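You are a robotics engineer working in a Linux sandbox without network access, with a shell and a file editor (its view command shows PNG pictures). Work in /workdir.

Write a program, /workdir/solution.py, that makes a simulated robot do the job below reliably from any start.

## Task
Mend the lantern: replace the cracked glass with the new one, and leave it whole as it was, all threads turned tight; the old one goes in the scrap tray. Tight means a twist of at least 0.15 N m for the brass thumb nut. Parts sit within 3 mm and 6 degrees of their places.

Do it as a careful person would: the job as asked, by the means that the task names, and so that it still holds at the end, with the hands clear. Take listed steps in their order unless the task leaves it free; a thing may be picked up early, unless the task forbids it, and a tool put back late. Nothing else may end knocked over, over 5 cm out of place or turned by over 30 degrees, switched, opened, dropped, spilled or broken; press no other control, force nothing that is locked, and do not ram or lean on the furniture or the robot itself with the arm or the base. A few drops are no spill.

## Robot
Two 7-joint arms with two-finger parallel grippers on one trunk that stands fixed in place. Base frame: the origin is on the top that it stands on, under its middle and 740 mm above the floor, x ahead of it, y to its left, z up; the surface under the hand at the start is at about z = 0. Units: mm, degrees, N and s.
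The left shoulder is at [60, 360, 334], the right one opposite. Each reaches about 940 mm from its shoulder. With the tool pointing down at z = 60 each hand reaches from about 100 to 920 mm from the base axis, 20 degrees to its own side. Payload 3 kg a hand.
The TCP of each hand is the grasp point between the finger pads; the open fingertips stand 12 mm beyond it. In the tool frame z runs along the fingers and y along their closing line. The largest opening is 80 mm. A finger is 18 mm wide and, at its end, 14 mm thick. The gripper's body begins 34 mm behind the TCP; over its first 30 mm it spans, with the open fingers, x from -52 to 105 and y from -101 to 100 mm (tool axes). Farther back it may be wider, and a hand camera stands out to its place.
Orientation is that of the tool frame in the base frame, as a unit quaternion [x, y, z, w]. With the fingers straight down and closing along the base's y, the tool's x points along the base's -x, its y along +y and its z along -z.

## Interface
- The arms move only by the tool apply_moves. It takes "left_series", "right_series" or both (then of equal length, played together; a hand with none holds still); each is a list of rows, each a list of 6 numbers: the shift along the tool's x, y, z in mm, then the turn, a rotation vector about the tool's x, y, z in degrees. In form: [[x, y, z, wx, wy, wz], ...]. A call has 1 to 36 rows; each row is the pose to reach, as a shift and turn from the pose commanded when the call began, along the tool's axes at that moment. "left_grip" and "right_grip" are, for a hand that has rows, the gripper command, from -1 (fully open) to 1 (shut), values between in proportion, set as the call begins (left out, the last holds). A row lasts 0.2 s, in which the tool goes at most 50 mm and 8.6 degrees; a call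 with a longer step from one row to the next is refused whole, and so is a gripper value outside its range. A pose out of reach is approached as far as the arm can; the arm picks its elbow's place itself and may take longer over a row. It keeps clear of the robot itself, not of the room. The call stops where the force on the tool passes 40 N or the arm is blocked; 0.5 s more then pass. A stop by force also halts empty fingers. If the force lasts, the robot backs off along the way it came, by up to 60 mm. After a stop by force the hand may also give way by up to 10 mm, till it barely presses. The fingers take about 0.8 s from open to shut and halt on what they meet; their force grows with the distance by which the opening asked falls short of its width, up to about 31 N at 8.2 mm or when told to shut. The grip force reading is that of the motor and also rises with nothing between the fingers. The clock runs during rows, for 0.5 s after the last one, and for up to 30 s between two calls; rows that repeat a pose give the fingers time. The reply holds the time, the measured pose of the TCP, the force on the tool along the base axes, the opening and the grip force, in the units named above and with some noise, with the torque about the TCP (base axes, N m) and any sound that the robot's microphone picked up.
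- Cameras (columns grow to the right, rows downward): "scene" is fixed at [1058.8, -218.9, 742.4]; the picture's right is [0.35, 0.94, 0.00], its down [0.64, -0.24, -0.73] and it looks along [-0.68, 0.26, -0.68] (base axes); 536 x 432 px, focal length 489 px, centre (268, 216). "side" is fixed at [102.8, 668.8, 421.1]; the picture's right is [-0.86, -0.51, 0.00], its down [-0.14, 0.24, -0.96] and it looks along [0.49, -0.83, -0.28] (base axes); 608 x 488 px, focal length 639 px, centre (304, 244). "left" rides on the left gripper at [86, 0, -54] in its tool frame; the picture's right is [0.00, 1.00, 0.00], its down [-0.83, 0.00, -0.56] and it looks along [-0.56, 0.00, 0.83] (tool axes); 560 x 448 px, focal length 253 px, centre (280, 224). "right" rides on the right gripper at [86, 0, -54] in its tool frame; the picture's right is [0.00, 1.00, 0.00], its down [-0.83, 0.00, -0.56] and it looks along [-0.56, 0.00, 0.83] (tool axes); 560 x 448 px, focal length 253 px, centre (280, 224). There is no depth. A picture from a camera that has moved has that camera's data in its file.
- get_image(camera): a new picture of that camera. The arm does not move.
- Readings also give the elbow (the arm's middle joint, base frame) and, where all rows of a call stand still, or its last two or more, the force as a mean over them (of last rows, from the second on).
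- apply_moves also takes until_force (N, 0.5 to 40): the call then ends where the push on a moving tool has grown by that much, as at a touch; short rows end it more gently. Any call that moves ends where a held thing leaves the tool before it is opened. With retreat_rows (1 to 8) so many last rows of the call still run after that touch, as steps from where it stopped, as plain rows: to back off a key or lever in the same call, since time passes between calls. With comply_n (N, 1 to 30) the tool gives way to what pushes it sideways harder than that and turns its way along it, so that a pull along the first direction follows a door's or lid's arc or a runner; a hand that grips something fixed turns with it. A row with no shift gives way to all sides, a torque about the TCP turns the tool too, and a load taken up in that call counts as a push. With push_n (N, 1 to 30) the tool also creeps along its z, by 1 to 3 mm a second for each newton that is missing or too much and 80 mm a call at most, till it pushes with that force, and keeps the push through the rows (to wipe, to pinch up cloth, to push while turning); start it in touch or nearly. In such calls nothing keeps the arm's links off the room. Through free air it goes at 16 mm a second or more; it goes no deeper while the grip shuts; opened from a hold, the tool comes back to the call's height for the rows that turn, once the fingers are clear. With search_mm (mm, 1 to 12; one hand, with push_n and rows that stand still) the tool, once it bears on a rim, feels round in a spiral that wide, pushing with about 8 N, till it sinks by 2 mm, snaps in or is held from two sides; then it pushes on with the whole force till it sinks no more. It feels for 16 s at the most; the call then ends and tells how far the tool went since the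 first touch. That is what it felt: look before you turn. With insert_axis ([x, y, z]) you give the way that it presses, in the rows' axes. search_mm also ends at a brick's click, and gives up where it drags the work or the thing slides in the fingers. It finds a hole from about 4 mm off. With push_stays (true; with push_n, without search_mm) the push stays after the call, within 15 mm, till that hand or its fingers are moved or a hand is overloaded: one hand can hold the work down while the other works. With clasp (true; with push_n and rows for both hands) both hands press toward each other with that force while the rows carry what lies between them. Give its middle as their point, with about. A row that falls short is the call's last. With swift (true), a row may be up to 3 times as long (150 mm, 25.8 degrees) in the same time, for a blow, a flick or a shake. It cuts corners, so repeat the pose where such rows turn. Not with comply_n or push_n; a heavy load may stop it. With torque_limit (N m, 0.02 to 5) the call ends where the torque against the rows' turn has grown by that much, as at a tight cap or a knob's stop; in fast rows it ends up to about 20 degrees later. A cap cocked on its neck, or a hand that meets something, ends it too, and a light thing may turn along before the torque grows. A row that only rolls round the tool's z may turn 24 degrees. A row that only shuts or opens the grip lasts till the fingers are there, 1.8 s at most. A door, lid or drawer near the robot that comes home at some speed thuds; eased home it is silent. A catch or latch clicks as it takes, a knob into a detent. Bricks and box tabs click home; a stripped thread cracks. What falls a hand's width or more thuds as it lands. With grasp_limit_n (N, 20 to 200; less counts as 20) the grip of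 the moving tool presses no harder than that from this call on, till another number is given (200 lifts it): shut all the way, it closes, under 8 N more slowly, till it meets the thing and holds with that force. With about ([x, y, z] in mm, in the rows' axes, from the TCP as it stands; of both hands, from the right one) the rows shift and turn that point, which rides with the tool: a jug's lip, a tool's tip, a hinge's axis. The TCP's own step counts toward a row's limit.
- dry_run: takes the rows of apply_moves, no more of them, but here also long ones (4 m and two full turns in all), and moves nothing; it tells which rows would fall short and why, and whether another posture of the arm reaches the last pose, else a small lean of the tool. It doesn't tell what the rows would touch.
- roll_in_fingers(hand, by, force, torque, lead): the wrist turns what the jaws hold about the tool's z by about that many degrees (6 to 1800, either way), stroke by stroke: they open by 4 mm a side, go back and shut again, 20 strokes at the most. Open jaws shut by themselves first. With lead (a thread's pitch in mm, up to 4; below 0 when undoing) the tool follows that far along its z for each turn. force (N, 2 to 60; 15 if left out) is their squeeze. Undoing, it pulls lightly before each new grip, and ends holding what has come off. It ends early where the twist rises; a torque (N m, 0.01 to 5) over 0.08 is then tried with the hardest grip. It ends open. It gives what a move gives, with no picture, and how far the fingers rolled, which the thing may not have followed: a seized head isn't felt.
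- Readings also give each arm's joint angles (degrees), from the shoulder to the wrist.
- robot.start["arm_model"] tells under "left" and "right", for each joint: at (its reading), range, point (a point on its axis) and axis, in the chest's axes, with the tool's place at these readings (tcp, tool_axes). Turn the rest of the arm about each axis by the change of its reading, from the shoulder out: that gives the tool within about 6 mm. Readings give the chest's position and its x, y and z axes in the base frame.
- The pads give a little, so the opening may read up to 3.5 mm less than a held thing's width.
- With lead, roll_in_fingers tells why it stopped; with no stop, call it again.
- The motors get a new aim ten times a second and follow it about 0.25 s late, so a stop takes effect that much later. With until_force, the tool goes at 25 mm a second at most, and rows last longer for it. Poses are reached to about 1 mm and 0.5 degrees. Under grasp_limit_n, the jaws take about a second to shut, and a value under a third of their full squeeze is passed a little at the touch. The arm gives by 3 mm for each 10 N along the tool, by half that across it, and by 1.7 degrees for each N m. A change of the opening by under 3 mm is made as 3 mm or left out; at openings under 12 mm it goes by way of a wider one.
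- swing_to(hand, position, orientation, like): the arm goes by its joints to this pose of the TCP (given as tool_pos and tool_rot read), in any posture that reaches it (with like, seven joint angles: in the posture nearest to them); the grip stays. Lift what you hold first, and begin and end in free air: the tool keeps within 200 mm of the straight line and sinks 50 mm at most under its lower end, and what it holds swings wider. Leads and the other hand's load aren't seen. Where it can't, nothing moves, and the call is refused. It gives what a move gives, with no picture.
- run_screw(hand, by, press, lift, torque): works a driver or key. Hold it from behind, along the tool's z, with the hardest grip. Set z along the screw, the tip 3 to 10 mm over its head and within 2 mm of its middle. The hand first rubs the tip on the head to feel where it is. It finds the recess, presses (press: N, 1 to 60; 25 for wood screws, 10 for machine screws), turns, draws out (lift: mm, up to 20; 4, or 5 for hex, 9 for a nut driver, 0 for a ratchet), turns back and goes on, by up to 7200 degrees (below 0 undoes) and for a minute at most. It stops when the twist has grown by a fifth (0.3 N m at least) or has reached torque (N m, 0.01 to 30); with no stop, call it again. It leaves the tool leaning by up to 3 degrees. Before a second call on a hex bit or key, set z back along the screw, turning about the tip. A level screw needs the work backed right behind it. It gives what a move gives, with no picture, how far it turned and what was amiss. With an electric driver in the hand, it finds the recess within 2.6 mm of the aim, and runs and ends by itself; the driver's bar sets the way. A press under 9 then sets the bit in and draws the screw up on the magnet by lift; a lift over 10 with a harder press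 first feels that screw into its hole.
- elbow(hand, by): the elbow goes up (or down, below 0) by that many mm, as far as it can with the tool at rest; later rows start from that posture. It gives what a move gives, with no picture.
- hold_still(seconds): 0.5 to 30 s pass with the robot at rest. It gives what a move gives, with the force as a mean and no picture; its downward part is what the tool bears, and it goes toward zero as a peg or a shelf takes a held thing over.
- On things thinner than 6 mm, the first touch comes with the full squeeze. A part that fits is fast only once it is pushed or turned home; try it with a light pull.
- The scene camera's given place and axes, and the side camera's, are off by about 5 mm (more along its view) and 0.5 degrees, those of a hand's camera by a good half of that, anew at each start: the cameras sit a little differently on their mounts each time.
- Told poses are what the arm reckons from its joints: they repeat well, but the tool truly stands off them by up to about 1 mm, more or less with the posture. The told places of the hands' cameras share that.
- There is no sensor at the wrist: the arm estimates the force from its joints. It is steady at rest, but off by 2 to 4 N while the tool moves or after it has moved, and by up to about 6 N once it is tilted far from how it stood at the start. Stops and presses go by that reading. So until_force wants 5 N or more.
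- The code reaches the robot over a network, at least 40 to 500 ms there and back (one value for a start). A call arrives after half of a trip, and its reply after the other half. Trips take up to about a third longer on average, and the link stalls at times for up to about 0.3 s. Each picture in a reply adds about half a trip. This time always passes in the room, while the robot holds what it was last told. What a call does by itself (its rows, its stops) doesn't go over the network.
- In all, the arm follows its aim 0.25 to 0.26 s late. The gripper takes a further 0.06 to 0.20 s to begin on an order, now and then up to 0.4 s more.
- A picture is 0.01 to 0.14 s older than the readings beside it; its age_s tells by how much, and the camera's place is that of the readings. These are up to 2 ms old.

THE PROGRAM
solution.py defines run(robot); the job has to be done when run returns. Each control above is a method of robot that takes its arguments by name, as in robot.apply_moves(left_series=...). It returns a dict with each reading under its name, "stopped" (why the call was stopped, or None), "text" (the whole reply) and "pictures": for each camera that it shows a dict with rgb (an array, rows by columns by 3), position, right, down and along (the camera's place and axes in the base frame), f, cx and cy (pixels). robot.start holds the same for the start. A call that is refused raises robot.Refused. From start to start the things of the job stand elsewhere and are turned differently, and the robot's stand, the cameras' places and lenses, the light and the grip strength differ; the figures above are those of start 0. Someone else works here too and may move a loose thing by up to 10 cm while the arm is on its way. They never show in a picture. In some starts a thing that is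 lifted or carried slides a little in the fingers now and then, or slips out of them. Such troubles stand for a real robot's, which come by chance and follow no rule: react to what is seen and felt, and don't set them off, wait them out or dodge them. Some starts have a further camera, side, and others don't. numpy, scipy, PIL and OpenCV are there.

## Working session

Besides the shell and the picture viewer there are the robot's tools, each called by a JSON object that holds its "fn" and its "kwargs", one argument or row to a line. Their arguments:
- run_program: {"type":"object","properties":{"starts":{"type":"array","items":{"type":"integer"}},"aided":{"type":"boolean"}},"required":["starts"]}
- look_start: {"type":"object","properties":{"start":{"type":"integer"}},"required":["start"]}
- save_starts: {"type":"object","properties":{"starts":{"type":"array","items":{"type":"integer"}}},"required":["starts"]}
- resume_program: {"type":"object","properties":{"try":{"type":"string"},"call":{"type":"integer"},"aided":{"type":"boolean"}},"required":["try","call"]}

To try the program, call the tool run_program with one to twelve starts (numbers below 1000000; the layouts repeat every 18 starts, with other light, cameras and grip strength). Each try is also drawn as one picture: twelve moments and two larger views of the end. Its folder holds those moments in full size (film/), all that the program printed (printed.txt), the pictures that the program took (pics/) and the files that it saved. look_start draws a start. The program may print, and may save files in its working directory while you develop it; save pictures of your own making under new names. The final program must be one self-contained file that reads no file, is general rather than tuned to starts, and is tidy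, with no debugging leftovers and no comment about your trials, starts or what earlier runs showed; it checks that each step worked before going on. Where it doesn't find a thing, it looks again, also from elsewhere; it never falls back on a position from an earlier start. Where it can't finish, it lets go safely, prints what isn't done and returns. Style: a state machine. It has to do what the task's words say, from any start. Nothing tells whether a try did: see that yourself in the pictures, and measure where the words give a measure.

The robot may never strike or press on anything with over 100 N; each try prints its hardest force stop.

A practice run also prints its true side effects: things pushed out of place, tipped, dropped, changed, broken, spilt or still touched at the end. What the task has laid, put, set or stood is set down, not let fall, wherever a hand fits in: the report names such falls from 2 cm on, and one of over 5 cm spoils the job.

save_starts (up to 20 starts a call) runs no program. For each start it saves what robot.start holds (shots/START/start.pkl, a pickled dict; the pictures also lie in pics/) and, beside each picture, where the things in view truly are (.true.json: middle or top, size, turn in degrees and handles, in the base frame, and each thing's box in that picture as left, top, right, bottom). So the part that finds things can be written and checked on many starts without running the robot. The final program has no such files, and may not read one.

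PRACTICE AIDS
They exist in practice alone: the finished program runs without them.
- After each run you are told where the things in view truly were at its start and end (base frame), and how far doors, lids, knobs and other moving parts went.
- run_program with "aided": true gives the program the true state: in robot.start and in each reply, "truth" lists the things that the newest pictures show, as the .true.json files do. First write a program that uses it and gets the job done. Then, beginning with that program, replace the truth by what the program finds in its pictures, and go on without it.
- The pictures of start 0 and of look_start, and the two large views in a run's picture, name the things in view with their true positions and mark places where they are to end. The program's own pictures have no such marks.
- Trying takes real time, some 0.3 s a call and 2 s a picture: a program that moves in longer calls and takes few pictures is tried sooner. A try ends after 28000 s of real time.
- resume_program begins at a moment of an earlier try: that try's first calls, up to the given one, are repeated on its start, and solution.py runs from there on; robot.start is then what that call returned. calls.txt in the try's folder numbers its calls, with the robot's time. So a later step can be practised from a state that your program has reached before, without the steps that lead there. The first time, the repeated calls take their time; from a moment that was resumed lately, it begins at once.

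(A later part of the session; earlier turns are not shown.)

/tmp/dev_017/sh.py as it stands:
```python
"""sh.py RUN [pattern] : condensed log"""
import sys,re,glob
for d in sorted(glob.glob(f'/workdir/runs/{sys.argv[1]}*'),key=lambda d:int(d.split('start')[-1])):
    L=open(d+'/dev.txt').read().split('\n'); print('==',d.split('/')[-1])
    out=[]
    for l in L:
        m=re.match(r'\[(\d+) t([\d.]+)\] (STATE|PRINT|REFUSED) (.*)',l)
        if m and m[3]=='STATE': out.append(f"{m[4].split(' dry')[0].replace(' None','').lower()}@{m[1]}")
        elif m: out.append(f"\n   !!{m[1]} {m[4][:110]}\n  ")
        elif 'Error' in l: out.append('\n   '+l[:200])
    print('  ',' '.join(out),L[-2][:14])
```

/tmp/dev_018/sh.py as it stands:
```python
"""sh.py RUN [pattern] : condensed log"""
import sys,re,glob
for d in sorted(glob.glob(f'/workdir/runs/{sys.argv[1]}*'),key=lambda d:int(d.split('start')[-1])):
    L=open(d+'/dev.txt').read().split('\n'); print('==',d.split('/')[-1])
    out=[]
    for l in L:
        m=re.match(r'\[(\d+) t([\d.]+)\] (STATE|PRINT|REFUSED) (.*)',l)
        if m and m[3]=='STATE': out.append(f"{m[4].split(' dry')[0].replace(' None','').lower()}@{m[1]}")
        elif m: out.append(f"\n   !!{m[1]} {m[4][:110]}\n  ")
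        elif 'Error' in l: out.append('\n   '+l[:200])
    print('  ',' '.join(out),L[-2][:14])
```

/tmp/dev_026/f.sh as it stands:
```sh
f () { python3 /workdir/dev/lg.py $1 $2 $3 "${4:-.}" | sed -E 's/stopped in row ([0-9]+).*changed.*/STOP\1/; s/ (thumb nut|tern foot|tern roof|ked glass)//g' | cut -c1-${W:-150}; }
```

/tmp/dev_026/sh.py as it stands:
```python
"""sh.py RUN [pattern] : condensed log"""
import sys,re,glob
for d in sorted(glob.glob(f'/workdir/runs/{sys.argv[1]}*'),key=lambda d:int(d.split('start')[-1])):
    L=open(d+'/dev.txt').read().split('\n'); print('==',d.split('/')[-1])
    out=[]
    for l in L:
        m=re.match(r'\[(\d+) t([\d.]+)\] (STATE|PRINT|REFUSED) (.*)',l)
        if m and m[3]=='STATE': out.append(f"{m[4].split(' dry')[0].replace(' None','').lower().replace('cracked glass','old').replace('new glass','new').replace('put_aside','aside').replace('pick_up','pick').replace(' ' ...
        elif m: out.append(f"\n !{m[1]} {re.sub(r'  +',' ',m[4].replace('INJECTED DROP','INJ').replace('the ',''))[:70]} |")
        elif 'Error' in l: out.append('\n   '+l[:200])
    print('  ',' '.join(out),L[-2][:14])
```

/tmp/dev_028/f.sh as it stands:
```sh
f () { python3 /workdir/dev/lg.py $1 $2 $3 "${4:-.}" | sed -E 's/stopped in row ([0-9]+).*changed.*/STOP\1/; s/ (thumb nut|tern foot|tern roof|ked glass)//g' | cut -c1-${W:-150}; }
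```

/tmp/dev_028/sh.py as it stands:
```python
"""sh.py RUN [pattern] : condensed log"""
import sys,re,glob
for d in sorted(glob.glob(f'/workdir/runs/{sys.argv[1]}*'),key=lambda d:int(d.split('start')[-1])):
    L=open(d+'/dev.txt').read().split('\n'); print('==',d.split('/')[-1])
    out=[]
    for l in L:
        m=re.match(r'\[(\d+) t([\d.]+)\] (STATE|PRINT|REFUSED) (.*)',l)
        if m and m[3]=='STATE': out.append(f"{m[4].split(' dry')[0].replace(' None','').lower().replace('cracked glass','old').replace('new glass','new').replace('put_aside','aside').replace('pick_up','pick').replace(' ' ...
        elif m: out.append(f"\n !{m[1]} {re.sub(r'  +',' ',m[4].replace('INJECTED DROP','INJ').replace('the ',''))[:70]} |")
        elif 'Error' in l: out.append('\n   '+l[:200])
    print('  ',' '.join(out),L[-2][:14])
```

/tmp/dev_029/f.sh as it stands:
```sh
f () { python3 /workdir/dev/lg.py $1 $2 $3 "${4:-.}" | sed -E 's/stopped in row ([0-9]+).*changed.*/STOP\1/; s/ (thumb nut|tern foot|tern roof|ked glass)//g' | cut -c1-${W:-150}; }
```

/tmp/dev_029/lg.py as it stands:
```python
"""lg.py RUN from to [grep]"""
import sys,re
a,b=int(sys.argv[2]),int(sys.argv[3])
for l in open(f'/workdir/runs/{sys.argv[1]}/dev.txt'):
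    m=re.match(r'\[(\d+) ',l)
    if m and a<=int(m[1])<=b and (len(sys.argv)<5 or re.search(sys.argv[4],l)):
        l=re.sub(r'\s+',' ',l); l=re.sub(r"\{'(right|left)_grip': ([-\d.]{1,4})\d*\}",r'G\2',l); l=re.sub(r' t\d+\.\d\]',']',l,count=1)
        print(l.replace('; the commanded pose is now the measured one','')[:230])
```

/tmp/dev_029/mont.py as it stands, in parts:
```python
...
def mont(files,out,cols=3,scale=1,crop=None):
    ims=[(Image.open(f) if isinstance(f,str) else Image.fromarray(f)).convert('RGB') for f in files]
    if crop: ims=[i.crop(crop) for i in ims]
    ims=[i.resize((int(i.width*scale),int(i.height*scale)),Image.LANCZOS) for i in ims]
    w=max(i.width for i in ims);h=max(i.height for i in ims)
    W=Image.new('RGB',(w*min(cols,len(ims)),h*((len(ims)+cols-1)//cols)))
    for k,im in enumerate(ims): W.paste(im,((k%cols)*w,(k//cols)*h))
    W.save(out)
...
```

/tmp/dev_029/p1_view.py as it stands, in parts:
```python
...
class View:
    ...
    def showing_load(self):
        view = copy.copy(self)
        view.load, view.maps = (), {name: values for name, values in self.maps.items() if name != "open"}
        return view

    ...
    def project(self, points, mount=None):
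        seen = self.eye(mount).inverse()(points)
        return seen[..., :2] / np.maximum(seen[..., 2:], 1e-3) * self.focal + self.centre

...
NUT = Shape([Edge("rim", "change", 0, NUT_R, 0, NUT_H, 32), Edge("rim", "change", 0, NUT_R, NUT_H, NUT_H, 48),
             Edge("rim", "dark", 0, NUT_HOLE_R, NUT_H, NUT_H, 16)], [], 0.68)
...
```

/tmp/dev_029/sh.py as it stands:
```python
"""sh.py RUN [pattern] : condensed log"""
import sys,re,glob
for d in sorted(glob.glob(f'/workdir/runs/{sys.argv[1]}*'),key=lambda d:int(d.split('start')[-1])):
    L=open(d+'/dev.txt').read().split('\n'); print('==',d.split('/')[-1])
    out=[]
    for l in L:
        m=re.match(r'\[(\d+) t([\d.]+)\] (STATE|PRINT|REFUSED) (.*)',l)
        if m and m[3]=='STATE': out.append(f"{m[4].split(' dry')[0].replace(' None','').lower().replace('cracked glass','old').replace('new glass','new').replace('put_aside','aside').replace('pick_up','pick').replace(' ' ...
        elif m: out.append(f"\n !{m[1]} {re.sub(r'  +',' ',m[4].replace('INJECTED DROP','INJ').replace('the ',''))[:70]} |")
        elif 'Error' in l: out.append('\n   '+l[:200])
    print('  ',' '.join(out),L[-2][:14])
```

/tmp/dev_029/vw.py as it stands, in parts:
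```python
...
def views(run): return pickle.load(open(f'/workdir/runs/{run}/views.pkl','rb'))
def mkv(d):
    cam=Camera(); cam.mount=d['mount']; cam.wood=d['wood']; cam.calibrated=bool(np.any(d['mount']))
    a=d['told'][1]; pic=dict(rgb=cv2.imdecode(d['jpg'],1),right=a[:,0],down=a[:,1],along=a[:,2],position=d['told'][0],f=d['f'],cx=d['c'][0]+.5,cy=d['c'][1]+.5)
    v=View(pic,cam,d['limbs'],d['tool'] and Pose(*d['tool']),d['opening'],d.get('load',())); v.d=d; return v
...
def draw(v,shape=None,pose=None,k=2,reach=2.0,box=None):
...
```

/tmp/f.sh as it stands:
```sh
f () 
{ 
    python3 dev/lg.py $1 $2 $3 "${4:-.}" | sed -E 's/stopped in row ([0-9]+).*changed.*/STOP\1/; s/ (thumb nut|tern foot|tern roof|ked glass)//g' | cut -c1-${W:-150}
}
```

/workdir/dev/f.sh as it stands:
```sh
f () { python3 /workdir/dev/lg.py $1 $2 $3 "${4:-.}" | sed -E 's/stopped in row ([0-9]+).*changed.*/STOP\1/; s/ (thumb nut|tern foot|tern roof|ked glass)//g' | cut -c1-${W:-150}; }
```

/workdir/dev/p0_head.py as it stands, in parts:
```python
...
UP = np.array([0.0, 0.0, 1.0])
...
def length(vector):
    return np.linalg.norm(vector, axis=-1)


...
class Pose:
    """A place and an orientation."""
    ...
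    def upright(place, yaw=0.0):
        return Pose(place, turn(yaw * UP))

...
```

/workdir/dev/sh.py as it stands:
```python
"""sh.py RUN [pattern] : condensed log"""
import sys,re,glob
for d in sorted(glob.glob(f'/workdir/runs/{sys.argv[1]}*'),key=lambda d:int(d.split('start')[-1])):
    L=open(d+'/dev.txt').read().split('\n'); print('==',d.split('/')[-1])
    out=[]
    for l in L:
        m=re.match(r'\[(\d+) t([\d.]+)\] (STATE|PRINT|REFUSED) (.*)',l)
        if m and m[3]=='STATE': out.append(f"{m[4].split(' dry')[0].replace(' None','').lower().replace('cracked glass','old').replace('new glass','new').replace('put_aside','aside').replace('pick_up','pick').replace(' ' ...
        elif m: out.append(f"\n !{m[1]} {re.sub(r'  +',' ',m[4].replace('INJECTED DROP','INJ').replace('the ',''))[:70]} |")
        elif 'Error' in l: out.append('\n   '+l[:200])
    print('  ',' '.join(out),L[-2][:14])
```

{"fn": "run_program", "kwargs": {
  "starts": [2,3,5,6,7,8,10,11,13,151,205,16],
  "aided": true
}}

```text
start 2: the program ran to its end; ended at 1659 s after 1166 calls; force stops 0; side effects: none; picture: runs/030_start2/film.png
truly, at the start (base frame, mm): glass middle [354.0, 132.0, 55.0], turned 0.0 degrees; lantern roof middle [460.0, -35.0, 161.0], turned 135.0 degrees; brass thumb nut middle [498.0, -74.0, 137.0], turned 135.0 degrees; brass thumb nut middle [421.0, 3.0, 137.0], turned 135.0 degrees; cracked glass middle [460.0, -35.0, 73.0], turned 135.0 degrees; lantern scrap top [639.0, -162.0, 4.0], turned 156.0 degrees; scrap tray middle [639.0, -162.0, 18.0], turned 156.0 degrees; lantern foot middle [460.0, -35.0, 71.0], turned 135.0 degrees
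truly, at the end (base frame, mm): glass middle [462.0, -29.0, 73.0], turned 26.0 degrees; lantern roof middle [463.0, -28.0, 161.0], turned 135.0 degrees; brass thumb nut middle [501.0, -68.0, 137.0], turned -156.0 degrees; brass thumb nut middle [424.0, 10.0, 137.0], turned -126.0 degrees; cracked glass middle [645.0, -166.0, 59.0], turned 117.0 degrees; lantern scrap top [639.0, -162.0, 4.0], turned 156.0 degrees; lantern foot middle [463.0, -29.0, 71.0], turned 135.0 degrees
PUT_ASIDE: the nut left the fingers
PICK_UP: the right arm finds no way
The lantern is mended, and the cracked glass is in the tray.

start 3: the program ran to its end; ended at 1498 s after 966 calls; force stops 0; side effects: none; picture: runs/030_start3/film.png
truly, at the start (base frame, mm): glass middle [506.0, 138.0, 55.0], turned 4.0 degrees; lantern roof middle [495.0, -71.0, 161.0], turned 135.0 degrees; brass thumb nut middle [534.0, -110.0, 137.0], turned 135.0 degrees; brass thumb nut middle [456.0, -32.0, 137.0], turned 135.0 degrees; cracked glass middle [495.0, -71.0, 73.0], turned 135.0 degrees; lantern scrap top [712.0, -217.0, 4.0], turned 155.0 degrees; leaflet middle [279.0, -258.0, 133.0], turned 135.0 degrees; lantern foot middle [495.0, -71.0, 71.0], turned 135.0 degrees; scrap tray middle [712.0, -217.0, 18.0], turned 155.0 degrees
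truly, at the end (base frame, mm): glass middle [486.0, -79.0, 73.0], turned 104.0 degrees; lantern roof middle [487.0, -79.0, 161.0], turned 127.0 degrees; brass thumb nut middle [519.0, -123.0, 137.0], turned 170.0 degrees; brass thumb nut middle [453.0, -35.0, 137.0], turned -174.0 degrees; cracked glass middle [708.0, -218.0, 59.0], turned 14.0 degrees; lantern scrap top [712.0, -217.0, 4.0], turned 155.0 degrees; leaflet middle [279.0, -258.0, 133.0], turned 135.0 degrees
PICK_UP: the fingers missed the nut
The lantern is mended, and the cracked glass is in the tray.

start 5: the program ran to its end; ended at 2101 s after 1245 calls; force stops 0; side effects: none; picture: runs/030_start5/film.png
truly, at the start (base frame, mm): glass middle [314.0, 68.0, 55.0], turned 97.0 degrees; lantern roof middle [389.0, -35.0, 161.0], turned 135.0 degrees; brass thumb nut middle [428.0, -74.0, 137.0], turned 135.0 degrees; brass thumb nut middle [350.0, 3.0, 137.0], turned 135.0 degrees; cracked glass middle [389.0, -35.0, 73.0], turned 135.0 degrees; lantern scrap top [508.0, -179.0, 4.0], turned 110.0 degrees; scrap tray middle [508.0, -179.0, 18.0], turned 110.0 degrees; leaflet middle [193.0, -219.0, 133.0], turned 135.0 degrees; lantern foot middle [389.0, -35.0, 71.0], turned 135.0 degrees
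truly, at the end (base frame, mm): glass middle [389.0, -35.0, 73.0], turned -56.0 degrees; lantern roof middle [389.0, -36.0, 161.0], turned 137.0 degrees; brass thumb nut middle [430.0, -73.0, 137.0], turned 38.0 degrees; brass thumb nut middle [349.0, 2.0, 137.0], turned -7.0 degrees; cracked glass middle [539.0, -173.0, 31.0], turned 19.0 degrees; lantern scrap top [509.0, -181.0, 4.0], turned 110.0 degrees; scrap tray middle [509.0, -181.0, 18.0], turned 110.0 degrees; lantern foot middle [389.0, -36.0, 71.0], turned 137.0 degrees
PUT_ASIDE: the nut left the fingers
PUT_ASIDE: the nut left the fingers
SCRAP: the cracked glass left the fingers
SEAT_ROOF: the roof has slid in the fingers
The lantern is mended, and the cracked glass is in the tray.

start 6: the program ran to its end; ended at 1991 s after 1538 calls; force stops 0; side effects: none; picture: runs/030_start6/film.png
truly, at the start (base frame, mm): glass middle [328.0, 70.0, 55.0], turned 119.0 degrees; lantern roof middle [460.0, -35.0, 161.0], turned 135.0 degrees; brass thumb nut middle [498.0, -74.0, 137.0], turned 135.0 degrees; brass thumb nut middle [421.0, 3.0, 137.0], turned 135.0 degrees; cracked glass middle [460.0, -35.0, 73.0], turned 135.0 degrees; lantern scrap top [641.0, -92.0, 4.0], turned 140.0 degrees; leaflet middle [344.0, -286.0, 133.0], turned 150.0 degrees; scrap tray middle [641.0, -92.0, 18.0], turned 140.0 degrees; lantern foot middle [460.0, -35.0, 71.0], turned 135.0 degrees
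truly, at the end (base frame, mm): glass middle [455.0, -27.0, 73.0], turned 177.0 degrees; lantern roof middle [456.0, -27.0, 161.0], turned 129.0 degrees; brass thumb nut middle [490.0, -70.0, 137.0], turned -169.0 degrees; brass thumb nut middle [420.0, 15.0, 137.0], turned 31.0 degrees; cracked glass middle [637.0, -92.0, 59.0], turned 111.0 degrees; lantern scrap top [641.0, -92.0, 4.0], turned 140.0 degrees; leaflet middle [352.0, -323.0, 133.0], turned 144.0 degrees; lantern foot middle [455.0, -28.0, 71.0], turned 129.0 degrees
PUT_ASIDE: the nut left the fingers
PICK_UP: the nut left the fingers
PUT_ASIDE: the right arm did not get there: stopped in row 20 (right hand): the arm was blocked (forearm on something outside); the commanded pose is now the measured one
PUT_ASIDE: the right arm did not get there: stopped in row 13 (right hand): the arm was blocked (forearm on something outside); the commanded pose is now the measured one
SET_NUT: the nut left the fingers
The lantern is mended, and the cracked glass is in the tray.

start 7: the program ran to its end; ended at 1328 s after 1168 calls; force stops 1, the hardest at 40 N; side effects: none; picture: runs/030_start7/film.png
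truly, at the start (base frame, mm): glass middle [23.0, 198.0, 55.0], turned -44.0 degrees; lantern roof middle [247.0, 318.0, 161.0], turned -135.0 degrees; brass thumb nut middle [286.0, 357.0, 137.0], turned -135.0 degrees; brass thumb nut middle [209.0, 279.0, 137.0], turned -135.0 degrees; cracked glass middle [247.0, 318.0, 73.0], turned -135.0 degrees; lantern scrap top [337.0, 510.0, 4.0], turned -150.0 degrees; leaflet middle [470.0, 137.0, 133.0], turned -149.0 degrees; scrap tray middle [337.0, 510.0, 18.0], turned -150.0 degrees; lantern foot middle [247.0, 318.0, 71.0], turned -135.0 degrees
truly, at the end (base frame, mm): glass middle [248.0, 318.0, 73.0], turned -51.0 degrees; lantern roof middle [248.0, 318.0, 161.0], turned -133.0 degrees; brass thumb nut middle [282.0, -89.0, 6.0], turned -128.0 degrees; brass thumb nut middle [175.0, -54.0, 6.0], turned -89.0 degrees; cracked glass middle [338.0, 518.0, 59.0], turned -74.0 degrees; lantern scrap top [337.0, 510.0, 4.0], turned -150.0 degrees; leaflet middle [470.0, 137.0, 133.0], turned -149.0 degrees; lantern foot middle [247.0, 318.0, 71.0], turned -133.0 degrees
PICK_UP: the right arm did not get there: stopped in row 1 (right hand): the force on the tool passed its limit at 40 N (the readings are from after the stop); the commanded pose is now the measured one
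SET_NUT: the nut has slid in the fingers
SET_NUT: the nut has slid in the fingers
SET_NUT: the nut has slid in the fingers
SET_NUT: the nut has slid in the fingers
SET_NUT: the nut left the fingers
SET_NUT: the nut left the fingers
SET_NUT: the nut has slid in the fingers
Not done: the nut is not tight; the nut is not tight.

start 8: the program ran to its end; ended at 1677 s after 1032 calls; force stops 0; side effects: none; picture: runs/030_start8/film.png
truly, at the start (base frame, mm): glass middle [344.0, 71.0, 55.0], turned 122.0 degrees; lantern roof middle [460.0, -35.0, 161.0], turned 135.0 degrees; brass thumb nut middle [498.0, -74.0, 137.0], turned 135.0 degrees; brass thumb nut middle [421.0, 3.0, 137.0], turned 135.0 degrees; cracked glass middle [460.0, -35.0, 73.0], turned 135.0 degrees; lantern scrap top [659.0, -127.0, 4.0], turned 142.0 degrees; leaflet middle [279.0, -276.0, 133.0], turned 135.0 degrees; scrap tray middle [659.0, -127.0, 18.0], turned 142.0 degrees
truly, at the end (base frame, mm): glass middle [454.0, -41.0, 73.0], turned -180.0 degrees; lantern roof middle [454.0, -42.0, 161.0], turned 130.0 degrees; brass thumb nut middle [489.0, -84.0, 137.0], turned -34.0 degrees; brass thumb nut middle [419.0, 0.0, 137.0], turned -82.0 degrees; cracked glass middle [657.0, -132.0, 59.0], turned 83.0 degrees; lantern scrap top [659.0, -127.0, 4.0], turned 142.0 degrees; lantern foot middle [454.0, -42.0, 71.0], turned 130.0 degrees
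PUT_ASIDE: the nut left the fingers
PUT_ASIDE: the nut left the fingers
The lantern is mended, and the cracked glass is in the tray.

start 10: the program ran to its end; ended at 1610 s after 1487 calls; force stops 0; side effects: none; picture: runs/030_start10/film.png
truly, at the start (base frame, mm): glass middle [456.0, 156.0, 55.0], turned -150.0 degrees; lantern roof middle [460.0, -35.0, 161.0], turned 135.0 degrees; brass thumb nut middle [498.0, -74.0, 137.0], turned 135.0 degrees; brass thumb nut middle [421.0, 3.0, 137.0], turned 135.0 degrees; cracked glass middle [460.0, -35.0, 73.0], turned 135.0 degrees; lantern scrap top [617.0, -183.0, 4.0], turned 104.0 degrees; scrap tray middle [617.0, -183.0, 18.0], turned 104.0 degrees; lantern foot middle [460.0, -35.0, 71.0], turned 135.0 degrees
truly, at the end (base frame, mm): glass middle [457.0, -36.0, 73.0], turned -53.0 degrees; lantern roof middle [457.0, -36.0, 161.0], turned 129.0 degrees; brass thumb nut middle [491.0, -80.0, 137.0], turned -37.0 degrees; brass thumb nut middle [422.0, 6.0, 137.0], turned 157.0 degrees; cracked glass middle [613.0, -183.0, 59.0], turned 30.0 degrees; lantern scrap top [617.0, -183.0, 4.0], turned 104.0 degrees
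The lantern is mended, and the cracked glass is in the tray.

start 11: the program ran to its end; ended at 1734 s after 1127 calls; force stops 0; side effects: none; picture: runs/030_start11/film.png
truly, at the start (base frame, mm): glass middle [106.0, 143.0, 55.0], turned 78.0 degrees; lantern roof middle [389.0, 35.0, 161.0], turned 135.0 degrees; brass thumb nut middle [428.0, -4.0, 137.0], turned 135.0 degrees; brass thumb nut middle [350.0, 74.0, 137.0], turned 135.0 degrees; cracked glass middle [389.0, 35.0, 73.0], turned 135.0 degrees; lantern scrap top [526.0, -98.0, 4.0], turned 106.0 degrees; scrap tray middle [526.0, -98.0, 18.0], turned 106.0 degrees; lantern foot middle [389.0, 35.0, 71.0], turned 135.0 degrees; leaflet middle [261.0, -190.0, 133.0], turned 131.0 degrees
truly, at the end (base frame, mm): glass middle [387.0, 39.0, 73.0], turned 154.0 degrees; lantern roof middle [387.0, 39.0, 161.0], turned 140.0 degrees; brass thumb nut middle [428.0, 2.0, 137.0], turned -69.0 degrees; brass thumb nut middle [345.0, 74.0, 137.0], turned -15.0 degrees; cracked glass middle [523.0, -101.0, 59.0], turned 31.0 degrees; lantern scrap top [526.0, -98.0, 4.0], turned 106.0 degrees; leaflet middle [261.0, -190.0, 133.0], turned 131.0 degrees; scrap tray middle [526.0, -98.0, 18.0], turned 106.0 degrees; lantern foot middle [387.0, 38.0, 71.0], turned 139.0 degrees
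PICK_UP: the fingers missed the nut
The lantern is mended, and the cracked glass is in the tray.

start 13: the program ran to its end; ended at 2393 s after 1283 calls; force stops 0; side effects: none; picture: runs/030_start13/film.png
truly, at the start (base frame, mm): glass middle [343.0, 17.0, 55.0], turned -150.0 degrees; lantern roof middle [460.0, -106.0, 161.0], turned 135.0 degrees; brass thumb nut middle [498.0, -145.0, 137.0], turned 135.0 degrees; brass thumb nut middle [421.0, -67.0, 137.0], turned 135.0 degrees; cracked glass middle [460.0, -106.0, 73.0], turned 135.0 degrees; lantern scrap top [611.0, -290.0, 4.0], turned 106.0 degrees; leaflet middle [323.0, -333.0, 133.0], turned 133.0 degrees; lantern foot middle [460.0, -106.0, 71.0], turned 135.0 degrees; scrap tray middle [611.0, -290.0, 18.0], turned 106.0 degrees
truly, at the end (base frame, mm): glass middle [468.0, -86.0, 73.0], turned -54.0 degrees; lantern roof middle [469.0, -86.0, 161.0], turned 158.0 degrees; brass thumb nut middle [519.0, -107.0, 137.0], turned -50.0 degrees; brass thumb nut middle [417.0, -66.0, 137.0], turned -22.0 degrees; cracked glass middle [617.0, -299.0, 59.0], turned 69.0 degrees; lantern scrap top [611.0, -290.0, 4.0], turned 106.0 degrees; leaflet middle [323.0, -333.0, 133.0], turned 133.0 degrees
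PUT_ASIDE: the nut left the fingers
UNSCREW: the lantern turns along with the nut
PUT_ASIDE: the nut left the fingers
PICK_UP: the nut has moved
SET_NUT: the nut left the fingers
The lantern is mended, and the cracked glass is in the tray.

start 151: the program ran to its end; ended at 1788 s after 1139 calls; force stops 0; side effects: none; picture: runs/030_start151/film.png
truly, at the start (base frame, mm): glass middle [23.0, 198.0, 55.0], turned -44.0 degrees; lantern roof middle [247.0, 318.0, 161.0], turned -135.0 degrees; brass thumb nut middle [286.0, 357.0, 137.0], turned -135.0 degrees; brass thumb nut middle [209.0, 279.0, 137.0], turned -135.0 degrees; cracked glass middle [247.0, 318.0, 73.0], turned -135.0 degrees; lantern scrap top [337.0, 510.0, 4.0], turned -150.0 degrees; leaflet middle [470.0, 137.0, 133.0], turned -149.0 degrees; scrap tray middle [337.0, 510.0, 18.0], turned -150.0 degrees; lantern foot middle [247.0, 318.0, 71.0], turned -135.0 degrees
truly, at the end (base frame, mm): glass middle [247.0, 316.0, 73.0], turned -54.0 degrees; lantern roof middle [245.0, 316.0, 161.0], turned -134.0 degrees; brass thumb nut middle [257.0, -80.0, 6.0], turned -169.0 degrees; brass thumb nut middle [190.0, -43.0, 6.0], turned -90.0 degrees; cracked glass middle [340.0, 520.0, 59.0], turned -119.0 degrees; lantern scrap top [337.0, 510.0, 4.0], turned -150.0 degrees; leaflet middle [470.0, 137.0, 133.0], turned -149.0 degrees; lantern foot middle [247.0, 316.0, 71.0], turned -134.0 degrees
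SET_NUT: the nut left the fingers
SET_NUT: the nut left the fingers
SET_NUT: the nut has slid in the fingers
SET_NUT: the nut has slid in the fingers
SET_NUT: the nut has slid in the fingers
SET_NUT: the nut has slid in the fingers
SET_NUT: the nut has slid in the fingers
Not done: the nut is not tight; the nut is not tight.

start 205: the program ran to its end; ended at 848 s after 1861 calls; force stops 0; side effects: none; picture: runs/030_start205/film.png
truly, at the start (base frame, mm): glass middle [23.0, 198.0, 55.0], turned -44.0 degrees; lantern roof middle [247.0, 318.0, 161.0], turned -135.0 degrees; brass thumb nut middle [286.0, 357.0, 137.0], turned -135.0 degrees; brass thumb nut middle [209.0, 279.0, 137.0], turned -135.0 degrees; cracked glass middle [247.0, 318.0, 73.0], turned -135.0 degrees; lantern scrap top [337.0, 510.0, 4.0], turned -150.0 degrees; leaflet middle [470.0, 137.0, 133.0], turned -149.0 degrees; scrap tray middle [337.0, 510.0, 18.0], turned -150.0 degrees
truly, at the end (base frame, mm): glass middle [23.0, 198.0, 55.0], turned -44.0 degrees; lantern roof middle [249.0, 318.0, 161.0], turned -135.0 degrees; brass thumb nut middle [208.0, -38.0, 6.0], turned 25.0 degrees; brass thumb nut middle [210.0, 279.0, 137.0], turned -135.0 degrees; cracked glass middle [249.0, 318.0, 73.0], turned -135.0 degrees; lantern scrap top [337.0, 510.0, 4.0], turned -150.0 degrees; leaflet middle [470.0, 137.0, 133.0], turned -149.0 degrees; lantern foot middle [249.0, 318.0, 71.0], turned -135.0 degrees; scrap tray middle [337.0, 510.0, 18.0], turned -150.0 degrees
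PUT_ASIDE: the right arm finds no way
PUT_ASIDE: the right arm finds no way
PUT_ASIDE: the right arm finds no way
PUT_ASIDE: the right arm finds no way
PUT_ASIDE: the right arm finds no way
PUT_ASIDE: the right arm finds no way
PUT_ASIDE: the right arm finds no way
Not done: the cracked glass is not in its place; the new glass is not in its place; the nut is not tight; the nut is not tight.

start 16: the program ran to its end; ended at 2033 s after 1265 calls; force stops 0; side effects: none; picture: runs/030_start16/film.png
truly, at the start (base frame, mm): glass middle [363.0, 68.0, 55.0], turned -171.0 degrees; lantern roof middle [460.0, -35.0, 161.0], turned 135.0 degrees; brass thumb nut middle [498.0, -74.0, 137.0], turned 135.0 degrees; brass thumb nut middle [421.0, 3.0, 137.0], turned 135.0 degrees; cracked glass middle [460.0, -35.0, 73.0], turned 135.0 degrees; lantern scrap top [611.0, -198.0, 4.0], turned 164.0 degrees; leaflet middle [229.0, -167.0, 133.0], turned 142.0 degrees; scrap tray middle [611.0, -198.0, 18.0], turned 164.0 degrees; lantern foot middle [460.0, -35.0, 71.0], turned 135.0 degrees
truly, at the end (base frame, mm): glass middle [454.0, -37.0, 73.0], turned -110.0 degrees; lantern roof middle [454.0, -38.0, 161.0], turned 129.0 degrees; brass thumb nut middle [488.0, -80.0, 137.0], turned -164.0 degrees; brass thumb nut middle [419.0, 5.0, 137.0], turned -149.0 degrees; cracked glass middle [614.0, -205.0, 59.0], turned 66.0 degrees; lantern scrap top [611.0, -198.0, 4.0], turned 164.0 degrees
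PICK_UP: the fingers missed the nut
The lantern is mended, and the cracked glass is in the tray.
```

```bash
cd /workdir; ls runs | grep 030; for s in 7 151 205; do python3 dev/sh.py 030_start$s | cut -c1-400; done; ls -la runs/030_start7
```

```text
030_start10
030_start11
030_start13
030_start151
030_start16
030_start2
030_start205
030_start3
030_start5
030_start6
030_start7
030_start8
== 030_start7
   survey@0 unscrew:nut@90 aside:nut@217 unscrew:nut@227 
 !227 LIE flat | pick:nut@227 
 !237 PICK_UP: right arm did not get there: stopped in row 1 (right hand): f | search:nut@241 
 !259 noted nut TABLE [203.7 -41.3 6. ] tilt 0 axis 0 thumb nut [204.0, -41. | unscrew:nut@259 
 !259 LIE flat | pick:nut@259 aside:nut@271 search:nut@279 
 !297 noted nut TABLE [250.2 -62.1 6. ] tilt 0 axis 0 thumb nut [250.0, -62. | unscrew:nut@297 aside:nut@426 pick:roof@436 aside:roof@450 pick:old@461 aside:old@477 pick:old@486 scrap:old@511 pick:new@521 seat_glass:new@537 pick:roof@718 seat_roof:roof@734 pick:nut@760 set_nut:nut@774 
 !785 SET_NUT: nut has slid in fingers | aside:nut@787 pick:nut@797 set_nut:nut@809 
 !819 SET_NUT: nut has slid in fingers | aside:nut@821 pick:nut@832 set_nut:nut@846 
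 !858 SET_NUT: nut has slid in fingers | aside:nut@860 pick:nut@871 set_nut:nut@885 
 !895 SET_NUT: nut has slid in fingers | aside:nut@897 pick:nut@907 set_nut:nut@920 
 !922 SET_NUT: nut left fingers | search:nut@925 
 !943 noted nut TABLE [277.4 -87.7 6. ] tilt 0 axis 0 thumb nut [278.0, -88. | pick:nut@943 set_nut:nut@957 
 !959 SET_NUT: nut left fingers | search:nut@962 
 !988 noted nut ASTRAY [ 276.5 -104.2 12.9] tilt 94 axis -92 thumb nut [278. | pick:nut@988 aside:nut@998 search:nut@1006 
 !1024 noted nut TABLE [280. -88.3 6. ] tilt 0 axis 0 thumb nut [280.0, -88.0 | pick:nut@1024 set_nut:nut@1038 
 !1131 SET_NUT: nut has slid in fingers | aside:nut@1133 pick:nut@1144 set_nut:nut@1158 
 !1168 Not done: nut is not tight; nut is not tight. | [1168 t1328.2]
== 030_start151
   survey@0 unscrew:nut@90 aside:nut@216 unscrew:nut@226 
 !226 LIE flat | pick:nut@226 aside:nut@242 search:nut@250 
 !268 noted nut TABLE [201.1 -52.3 6. ] tilt 0 axis 0 thumb nut [201.0, -52. | unscrew:nut@268 
 !268 LIE flat | pick:nut@268 aside:nut@280 search:nut@288 
 !420 noted nut TABLE [ 318.3 -121.9 6. ] tilt 0 axis 0 thumb nut [319.0, -1 | unscrew:nut@420 aside:nut@541 pick:roof@551 aside:roof@563 pick:old@574 aside:old@588 pick:old@597 scrap:old@622 pick:new@632 seat_glass:new@648 pick:roof@829 seat_roof:roof@842 pick:nut@868 set_nut:nut@880 
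 !882 SET_NUT: nut left fingers | search:nut@885 
 !903 noted nut TABLE [ 294.7 -148.1 6. ] tilt 0 axis 0 thumb nut [295.0, -1 | pick:nut@903 set_nut:nut@915 
 !917 SET_NUT: nut left fingers | search:nut@920 
 !938 noted nut TABLE [ 310.2 -118.1 6. ] tilt 0 axis 0 thumb nut [310.0, -1 | pick:nut@938 set_nut:nut@950 
 !961 SET_NUT: nut has slid in fingers | aside:nut@963 pick:nut@976 set_nut:nut@987 
 !999 SET_NUT: nut has slid in fingers | aside:nut@1001 pick:nut@1011 set_nut:nut@1023 
 !1032 SET_NUT: nut has slid in fingers | aside:nut@1034 pick:nut@1044 set_nut:nut@1056 
 !1067 SET_NUT: nut has slid in fingers | aside:nut@1069 pick:nut@1080 set_nut:nut@1094 
 !1104 SET_NUT: nut has slid in fingers | aside:nut@1106 pick:nut@1117 set_nut:nut@1129 
 !1139 Not done: nut is not tight; nut is not tight. | [1139 t1787.3]
== 030_start205
   survey@0 unscrew:nut@90 aside:nut@216 unscrew:nut@226 
 !226 LIE flat | pick:nut@226 aside:nut@238 
 !592 PUT_ASIDE: right arm finds no way | aside:nut@596 
 !772 PUT_ASIDE: right arm finds no way | aside:nut@776 
 !952 PUT_ASIDE: right arm finds no way | aside:nut@956 
 !1132 PUT_ASIDE: right arm finds no way | aside:nut@1136 
 !1312 PUT_ASIDE: right arm finds no way | aside:nut@1316 
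 !1492 PUT_ASIDE: right arm finds no way | aside:nut@1496 
 !1672 PUT_ASIDE: right arm finds no way | aside:nut@1676 
 !1861 Not done: cracked glass is not in its place; new glass is not in its p | [1861 t847.5] 
total 118368
drwxr-xr-x  4 agent agent     4096 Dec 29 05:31 .
drwxr-xr-x 80 agent agent     4096 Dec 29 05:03 ..
-rw-r--r--  1 agent agent    26219 Jan  1  1970 calls.txt
-rw-r--r--  1 agent agent   137490 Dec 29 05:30 dev.txt
drwxr-xr-x  2 agent agent     4096 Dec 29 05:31 film
-rw-r--r--  1 agent agent  1491135 Jan  1  1970 film.png
drwxr-xr-x  2 agent agent    16384 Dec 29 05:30 pics
-rw-r--r--  1 agent agent      530 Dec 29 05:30 printed.txt
-rw-r--r--  1 agent agent 52409247 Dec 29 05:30 snaps.pkl
-rw-r--r--  1 agent agent   114240 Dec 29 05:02 solution.py
-rw-r--r--  1 agent agent 66978601 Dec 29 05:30 views.pkl
```

```bash
cd /workdir; . dev/f.sh; W=190 f 030_start7 770 822; W=190 f 030_start151 948 963
```

```text
[770] r 2 [250. -61.1 15.3] y45.3 tilt0.3 F[1.6, -0.7, -0.2] Tz-0.05 w43.5 g0.1 
[771] r 2 [250. -62.2 15.5] y45.3 tilt0.3 F[0.9, -0.7, -0.2] Tz-0.02 w43.5 g0.0 
[772] r 1 G1.0 [250. -62.1 15.5] y45.3 tilt0.3 F[0.8, -0.4, -0.1] Tz-0.03 w22.5 g41.1 
[773] r 5 {'until_force': 12.0} [249.7 -62.3 30.7] y45.3 tilt0.3 F[-0.2, -0.5, -2.0] Tz0.03 w22.5 g40.8 
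[774] fit NUT [100] [249.8 -61.8 15.2] y45.3 t0.5 d[0. 0. 0.] s0.98 ok [250.0, -62.0, 21.0] y68.0 t0 | [175.0, -54.0, 6.0] y-89.0 t0 
[774] STATE SET_NUT nut dry 281 real 1062 cpu 29 
[776] r 36 [290.4 113. 239.4] y-251.0 tilt0.3 F[1.5, -0.9, -0.6] Tz0.17 w22.5 g40.6 
[777] r 29 [284.1 358. 212.5] y-167.9 tilt0.4 F[1.5, 0.3, -1.2] Tz0.09 w22.5 g41.3 
[778] fit LANTERN [101] [246.2 318.8 0. ] y46.4 t0.0 d[-1.2 0.7 0. ] s0.71 ok [247.0, 318.0, 71.0] y-133.0 t0 
[779] r 4 [284.6 357.8 177.7] y-167.9 tilt0.8 F[1.7, 0.6, 0.4] Tz0.25 w22.5 g40.8 
[780] r 2 [284.8 359.3 177.7] y-167.9 tilt0.5 F[1.3, -0.2, -0.6] Tz0.05 w22.5 g40.9 
[781] r 2 [285. 359.1 177.6] y-167.4 tilt0.3 F[2.0, -1.3, -0.4] Tz0.08 w22.5 g41.6 
[782] r 4 [285.1 359.1 177.5] y-98.0 tilt0.3 F[1.0, 0.0, 0.7] Tz-0.09 w22.5 g41.0 
[784] r 4 [285.1 359.6 177.2] y-167.5 tilt0.6 F[2.3, -1.2, -0.5] Tz0.12 w22.5 g41.1 
[785] fit NUT [103] [284.5 359.4 162.6] y-167.5 t0.9 d[-0. 0.1 0.9] s0.00 BAD [285.0, 360.0, 168.0] y-144.0 t1 | [175.0, -54.0, 6.0] y-89.0 t0 
[785] best_fit 29 of 33 
[785] fit NUT [103] [288. 360.3 157.6] y-167.4 t9.5 d[ 0.4 0.3 -2.2] s0.50 BAD [285.0, 360.0, 168.0] y-144.0 t1 | [175.0, -54.0, 6.0] y-89.0 t0 
[785] PRINT SET_NUT: the nut has slid in the fingers 
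[787] r 3 {'until_force': 15.0} [285.1 359.4 187.5] y-167.5 tilt0.6 F[1.5, -0.5, -1.5] Tz0.04 w22.5 g41.5 
[787] STATE PUT_ASIDE nut dry 283 real 1094 cpu 29 
[789] r 36 [317.4 59.4 252.1] y-243.8 tilt0.4 F[1.8, 1.0, -0.4] Tz-0.05 w22.5 g41.4 
[790] r 35 [281.1 -90.2 41.9] y74.7 tilt0.4 F[2.1, -2.0, 0.7] Tz0.11 w22.5 g41.2 
[791] fit NUT [104] [281.2 -89.4 25.4] y74.7 t0.6 d[ 0.1 0.2 -1.1] s1.00 ok [281.0, -90.0, 31.0] y98.0 t1 | [175.0, -54.0, 6.0] y-89.0 t0 
[792] r 2 [281.1 -90.4 44. ] y74.7 tilt0.3 F[2.0, -0.3, -1.5] Tz0.04 w22.5 g41.2 
[793] r 6 {'until_force': 7.0} [281.5 -90.4 26.1] y74.7 tilt0.2 F[1.4, 0.1, -0.2] Tz0.12 w22.5 g41.0 
[794] r 14 {'until_force': 6.0} [281.9 -90.9 16.7] y74.7 tilt0.3 F[1.1, -0.3, 1.4] Tz0.2 w22.5 g40.9 STOP10
[795] r 1 G-0.0 [281.9 -90.9 16.6] y74.7 tilt0.3 F[1.3, -0.5, 1.0] Tz0.22 w43.5 g0.0 
[796] r 6 [281.1 -89.9 73.4] y74.7 tilt0.3 F[1.4, -0.5, -0.9] Tz-0.01 w43.5 g0.1 
[797] fit NUT [105] [281.5 -90.9 0. ] y74.7 t0.0 d[-0.4 -0.6 0. ] s0.96 ok [282.0, -91.0, 6.0] y98.0 t0 | [175.0, -54.0, 6.0] y-89.0 t0 
[797] STATE PICK_UP nut dry 284 real 1125 cpu 31 
[799] r 6 G-0.1 [280.6 -90. 90.2] y74.2 tilt0.4 F[1.4, -0.9, 0.4] Tz-0.08 w43.5 g0.1 
[800] fit NUT [106] [281.4 -90.5 0. ] y74.7 t0.0 d[-0.1 0.3 0. ] s0.96 ok [282.0, -91.0, 6.0] y98.0 t0 | [175.0, -54.0, 6.0] y-89.0 t0 
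[801] r 2 [281.4 -90.5 90. ] y74.7 tilt0.3 F[1.1, -0.5, 1.3] Tz-0.04 w43.5 g0.0 
[802] r 16 {'until_force': 7.0} [281.4 -90.2 14.6] y74.7 tilt0.3 F[1.1, -0.9, -0.4] Tz0.1 w43.5 g0.0 
[803] fit NUT [107] [281.7 -90.5 0. ] y74.7 t0.0 d[ 0.3 -0. 0. ] s0.96 ok [282.0, -91.0, 6.0] y98.0 t0 | [175.0, -54.0, 6.0] y-89.0 t0 
[804] r 2 [281.8 -90.8 15.6] y74.7 tilt0.4 F[1.3, 0.8, -0.5] Tz0.05 w43.5 g0.1 
[805] r 2 [281.7 -90.9 14.2] y74.3 tilt0.1 F[2.0, -0.8, 0.1] Tz0.1 w43.5 g0.0 
[806] r 2 [281.7 -90.7 15.3] y74.3 tilt0.1 F[2.1, -1.0, 0.0] Tz0.06 w43.5 g0.1 
[807] r 1 G1.0 [282.3 -90.1 14.9] y74.8 tilt0.2 F[1.2, -0.9, 0.7] Tz0.02 w22.5 g40.5 
[808] r 5 {'until_force': 12.0} [281.7 -90.3 31.6] y74.8 tilt0.1 F[1.7, -0.4, -1.7] Tz-0.12 w22.5 g41.0 
[809] fit NUT [108] [281.6 -90.9 16.7] y74.8 t0.6 d[ 0.5 -0.1 0. ] s0.98 ok [282.0, -91.0, 23.0] y98.0 t0 | [175.0, -54.0, 6.0] y-89.0 t0 
[809] STATE SET_NUT nut dry 285 real 1137 cpu 32 
[811] r 36 [317.9 59.5 270.3] y-244.2 tilt0.2 F[1.1, -0.3, -0.6] Tz-0.07 w22.5 g41.0 
[812] r 36 [283.7 359.2 211.4] y-168.6 tilt0.2 F[1.5, 0.3, 0.3] Tz0.02 w22.1 g40.9 
[813] r 3 [283.6 359.2 211.1] y-168.8 tilt0.3 F[1.2, 0.2, -0.4] Tz0.03 w22.1 g41.1 
[814] fit LANTERN [109] [246.1 318.4 0. ] y47.0 t0.0 d[-0.1 -0.5 0. ] s0.72 ok [247.0, 318.0, 71.0] y-133.0 t0 
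[815] r 4 [283.2 358.8 176.9] y-168.6 tilt0.6 F[1.5, -0.1, 0.5] Tz0.04 w22.1 g40.7 
[816] r 4 [283.2 358. 177.4] y-98.8 tilt0.7 F[1.5, 0.2, -1.2] Tz-0.08 w22.1 g41.1 
[818] r 4 [283.1 358.8 176.9] y-168.1 tilt0.7 F[1.8, -0.4, -1.0] Tz-0.13 w22.1 g40.9 
[819] fit NUT [111] [283.4 359. 161.9] y-168.1 t0.6 d[-0. 0. -0.2] s0.00 BAD [284.0, 359.0, 162.0] y-146.0 t1 | [175.0, -54.0, 6.0] y-89.0 t0 
[819] best_fit 0 of 33 
[819] fit NUT [111] [275.4 357.3 162.5] y-168.1 t30.5 d[-0.7 -0.1 -1.3] s0.00 BAD [284.0, 359.0, 162.0] y-146.0 t1 | [175.0, -54.0, 6.0] y-89.0 t0 
[819] PRINT SET_NUT: the nut has slid in the fingers 
[821] r 3 {'until_force': 15.0} [282.9 358.7 186.2] y-168.2 tilt0.7 F[1.9, -0.8, -1.6] Tz-0.13 w22.1 g41.1 
[821] STATE PUT_ASIDE nut dry 287 real 1166 cpu 32 
[948] r 1 G1.0 [ 310. -118.5 15. ] y56.1 tilt0.4 F[0.4, 0.9, 0.6] Tz-0.09 w22.6 g30.8 
[949] r 5 {'until_force': 12.0} [ 309.8 -118.5 31.1] y56.1 tilt0.4 F[0.9, 0.8, -0.2] Tz-0.07 w22.6 g31.1 
[950] fit NUT [118] [ 310.1 -118.3 16.6] y56.1 t0.5 d[0.2 0. 0.5] s1.00 ok [311.0, -118.0, 22.0] y167.0 t1 | [190.0, -43.0, 6.0] y-90.0 t0 
[950] STATE SET_NUT nut dry 413 real 1576 cpu 39 
[952] r 36 [347.2 63.3 281.6] y-248.7 tilt0.4 F[1.7, 0.4, 1.0] Tz0.01 w22.4 g30.6 
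[953] r 36 [281.8 356.8 191.3] y-168.4 tilt0.2 F[0.8, -1.0, -0.1] Tz0.0 w22.4 g31.1 
[954] r 4 [281.9 356.7 210.2] y-168.5 tilt0.2 F[0.1, 2.3, -0.1] Tz0.01 w22.4 g31.1 
[955] fit LANTERN [119] [245.1 316.4 0. ] y45.3 t0.0 d[-1.7 -0.4 0. ] s0.69 ok [247.0, 316.0, 71.0] y-134.0 t0 
[956] r 4 [284.7 356.4 176.9] y-168.5 tilt0.6 F[0.6, 0.6, 0.4] Tz-0.01 w22.4 g31.1 
[957] r 2 [284.3 355.6 176.5] y-168.5 tilt0.6 F[0.3, 0.5, 0.5] Tz-0.03 w22.4 g31.3 
[958] r 4 [283.6 355.2 176.3] y-98.8 tilt0.8 F[0.9, -0.3, 1.8] Tz0.01 w22.4 g30.7 
[960] r 4 [284. 354.9 175.8] y-167.9 tilt0.8 F[-1.4, 1.2, 1.2] Tz-0.09 w22.4 g31.2 
[961] fit NUT [121] [283.4 355. 158.5] y-167.9 t1.5 d[-0. 0.1 -2.9] s0.00 BAD [283.0, 355.0, 164.0] y-56.0 t1 | [190.0, -43.0, 6.0] y-90.0 t0 
[961] best_fit 0 of 33 
[961] fit NUT [121] [276.4 353.4 163.5] y-167.7 t30.1 d[0. 0. 0.] s0.00 BAD [283.0, 355.0, 164.0] y-56.0 t1 | [190.0, -43.0, 6.0] y-90.0 t0 
[961] PRINT SET_NUT: the nut has slid in the fingers 
[963] r 3 {'until_force': 15.0} [283.8 354.8 186. ] y-168.4 tilt0.7 F[0.9, 0.5, -0.9] Tz-0.06 w22.4 g30.7 
[963] STATE PUT_ASIDE nut dry 415 real 1615 cpu 39 
```

```bash
cd /workdir; cp runs/030_start7/views.pkl /tmp/v7.pkl; cat dev/mont.py; cat > /tmp/t.py <<'EOF'
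import sys; sys.path.insert(0,'/workdir/dev')
from vw import *
ims=[]
for run,ns in (('030_start7',(100,102,103,111)),('030_start151',(118,120,121))):
    V=views(run)
    for n in ns:
        v=mkv(V[n]).showing_load(); t=[x for x in V[n]['truth'] if 'nut' in x['name']]
        t=min(t,key=lambda x:length(np.array(x['centre'])-v.tool.place)); P=Pose.upright(np.array(t['centre'])-6*UP)
        c=v.project(np.array(t['centre'],float)).astype(int)
        ims.append(draw(v,NUT,P,3,2.0,(c[0]-60,c[1]-60,c[0]+60,c[1]+60)))
        a=cv2.resize(v.rgb.astype('u1'),None,fx=3,fy=3,interpolation=cv2.INTER_CUBIC); 
mont(ims,'/tmp/o.png',4)
EOF
python3 /tmp/t.py
```

```text
import sys
from PIL import Image
def mont(files,out,cols=3,scale=1,crop=None):
    ims=[(Image.open(f) if isinstance(f,str) else Image.fromarray(f)).convert('RGB') for f in files]
    if crop: ims=[i.crop(crop) for i in ims]
    ims=[i.resize((int(i.width*scale),int(i.height*scale)),Image.LANCZOS) for i in ims]
    w=max(i.width for i in ims);h=max(i.height for i in ims)
    W=Image.new('RGB',(w*min(cols,len(ims)),h*((len(ims)+cols-1)//cols)))
    for k,im in enumerate(ims): W.paste(im,((k%cols)*w,(k//cols)*h))
    W.save(out)
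if __name__=='__main__':
    mont(sys.argv[4:],sys.argv[1],int(sys.argv[2]),float(sys.argv[3]))
```

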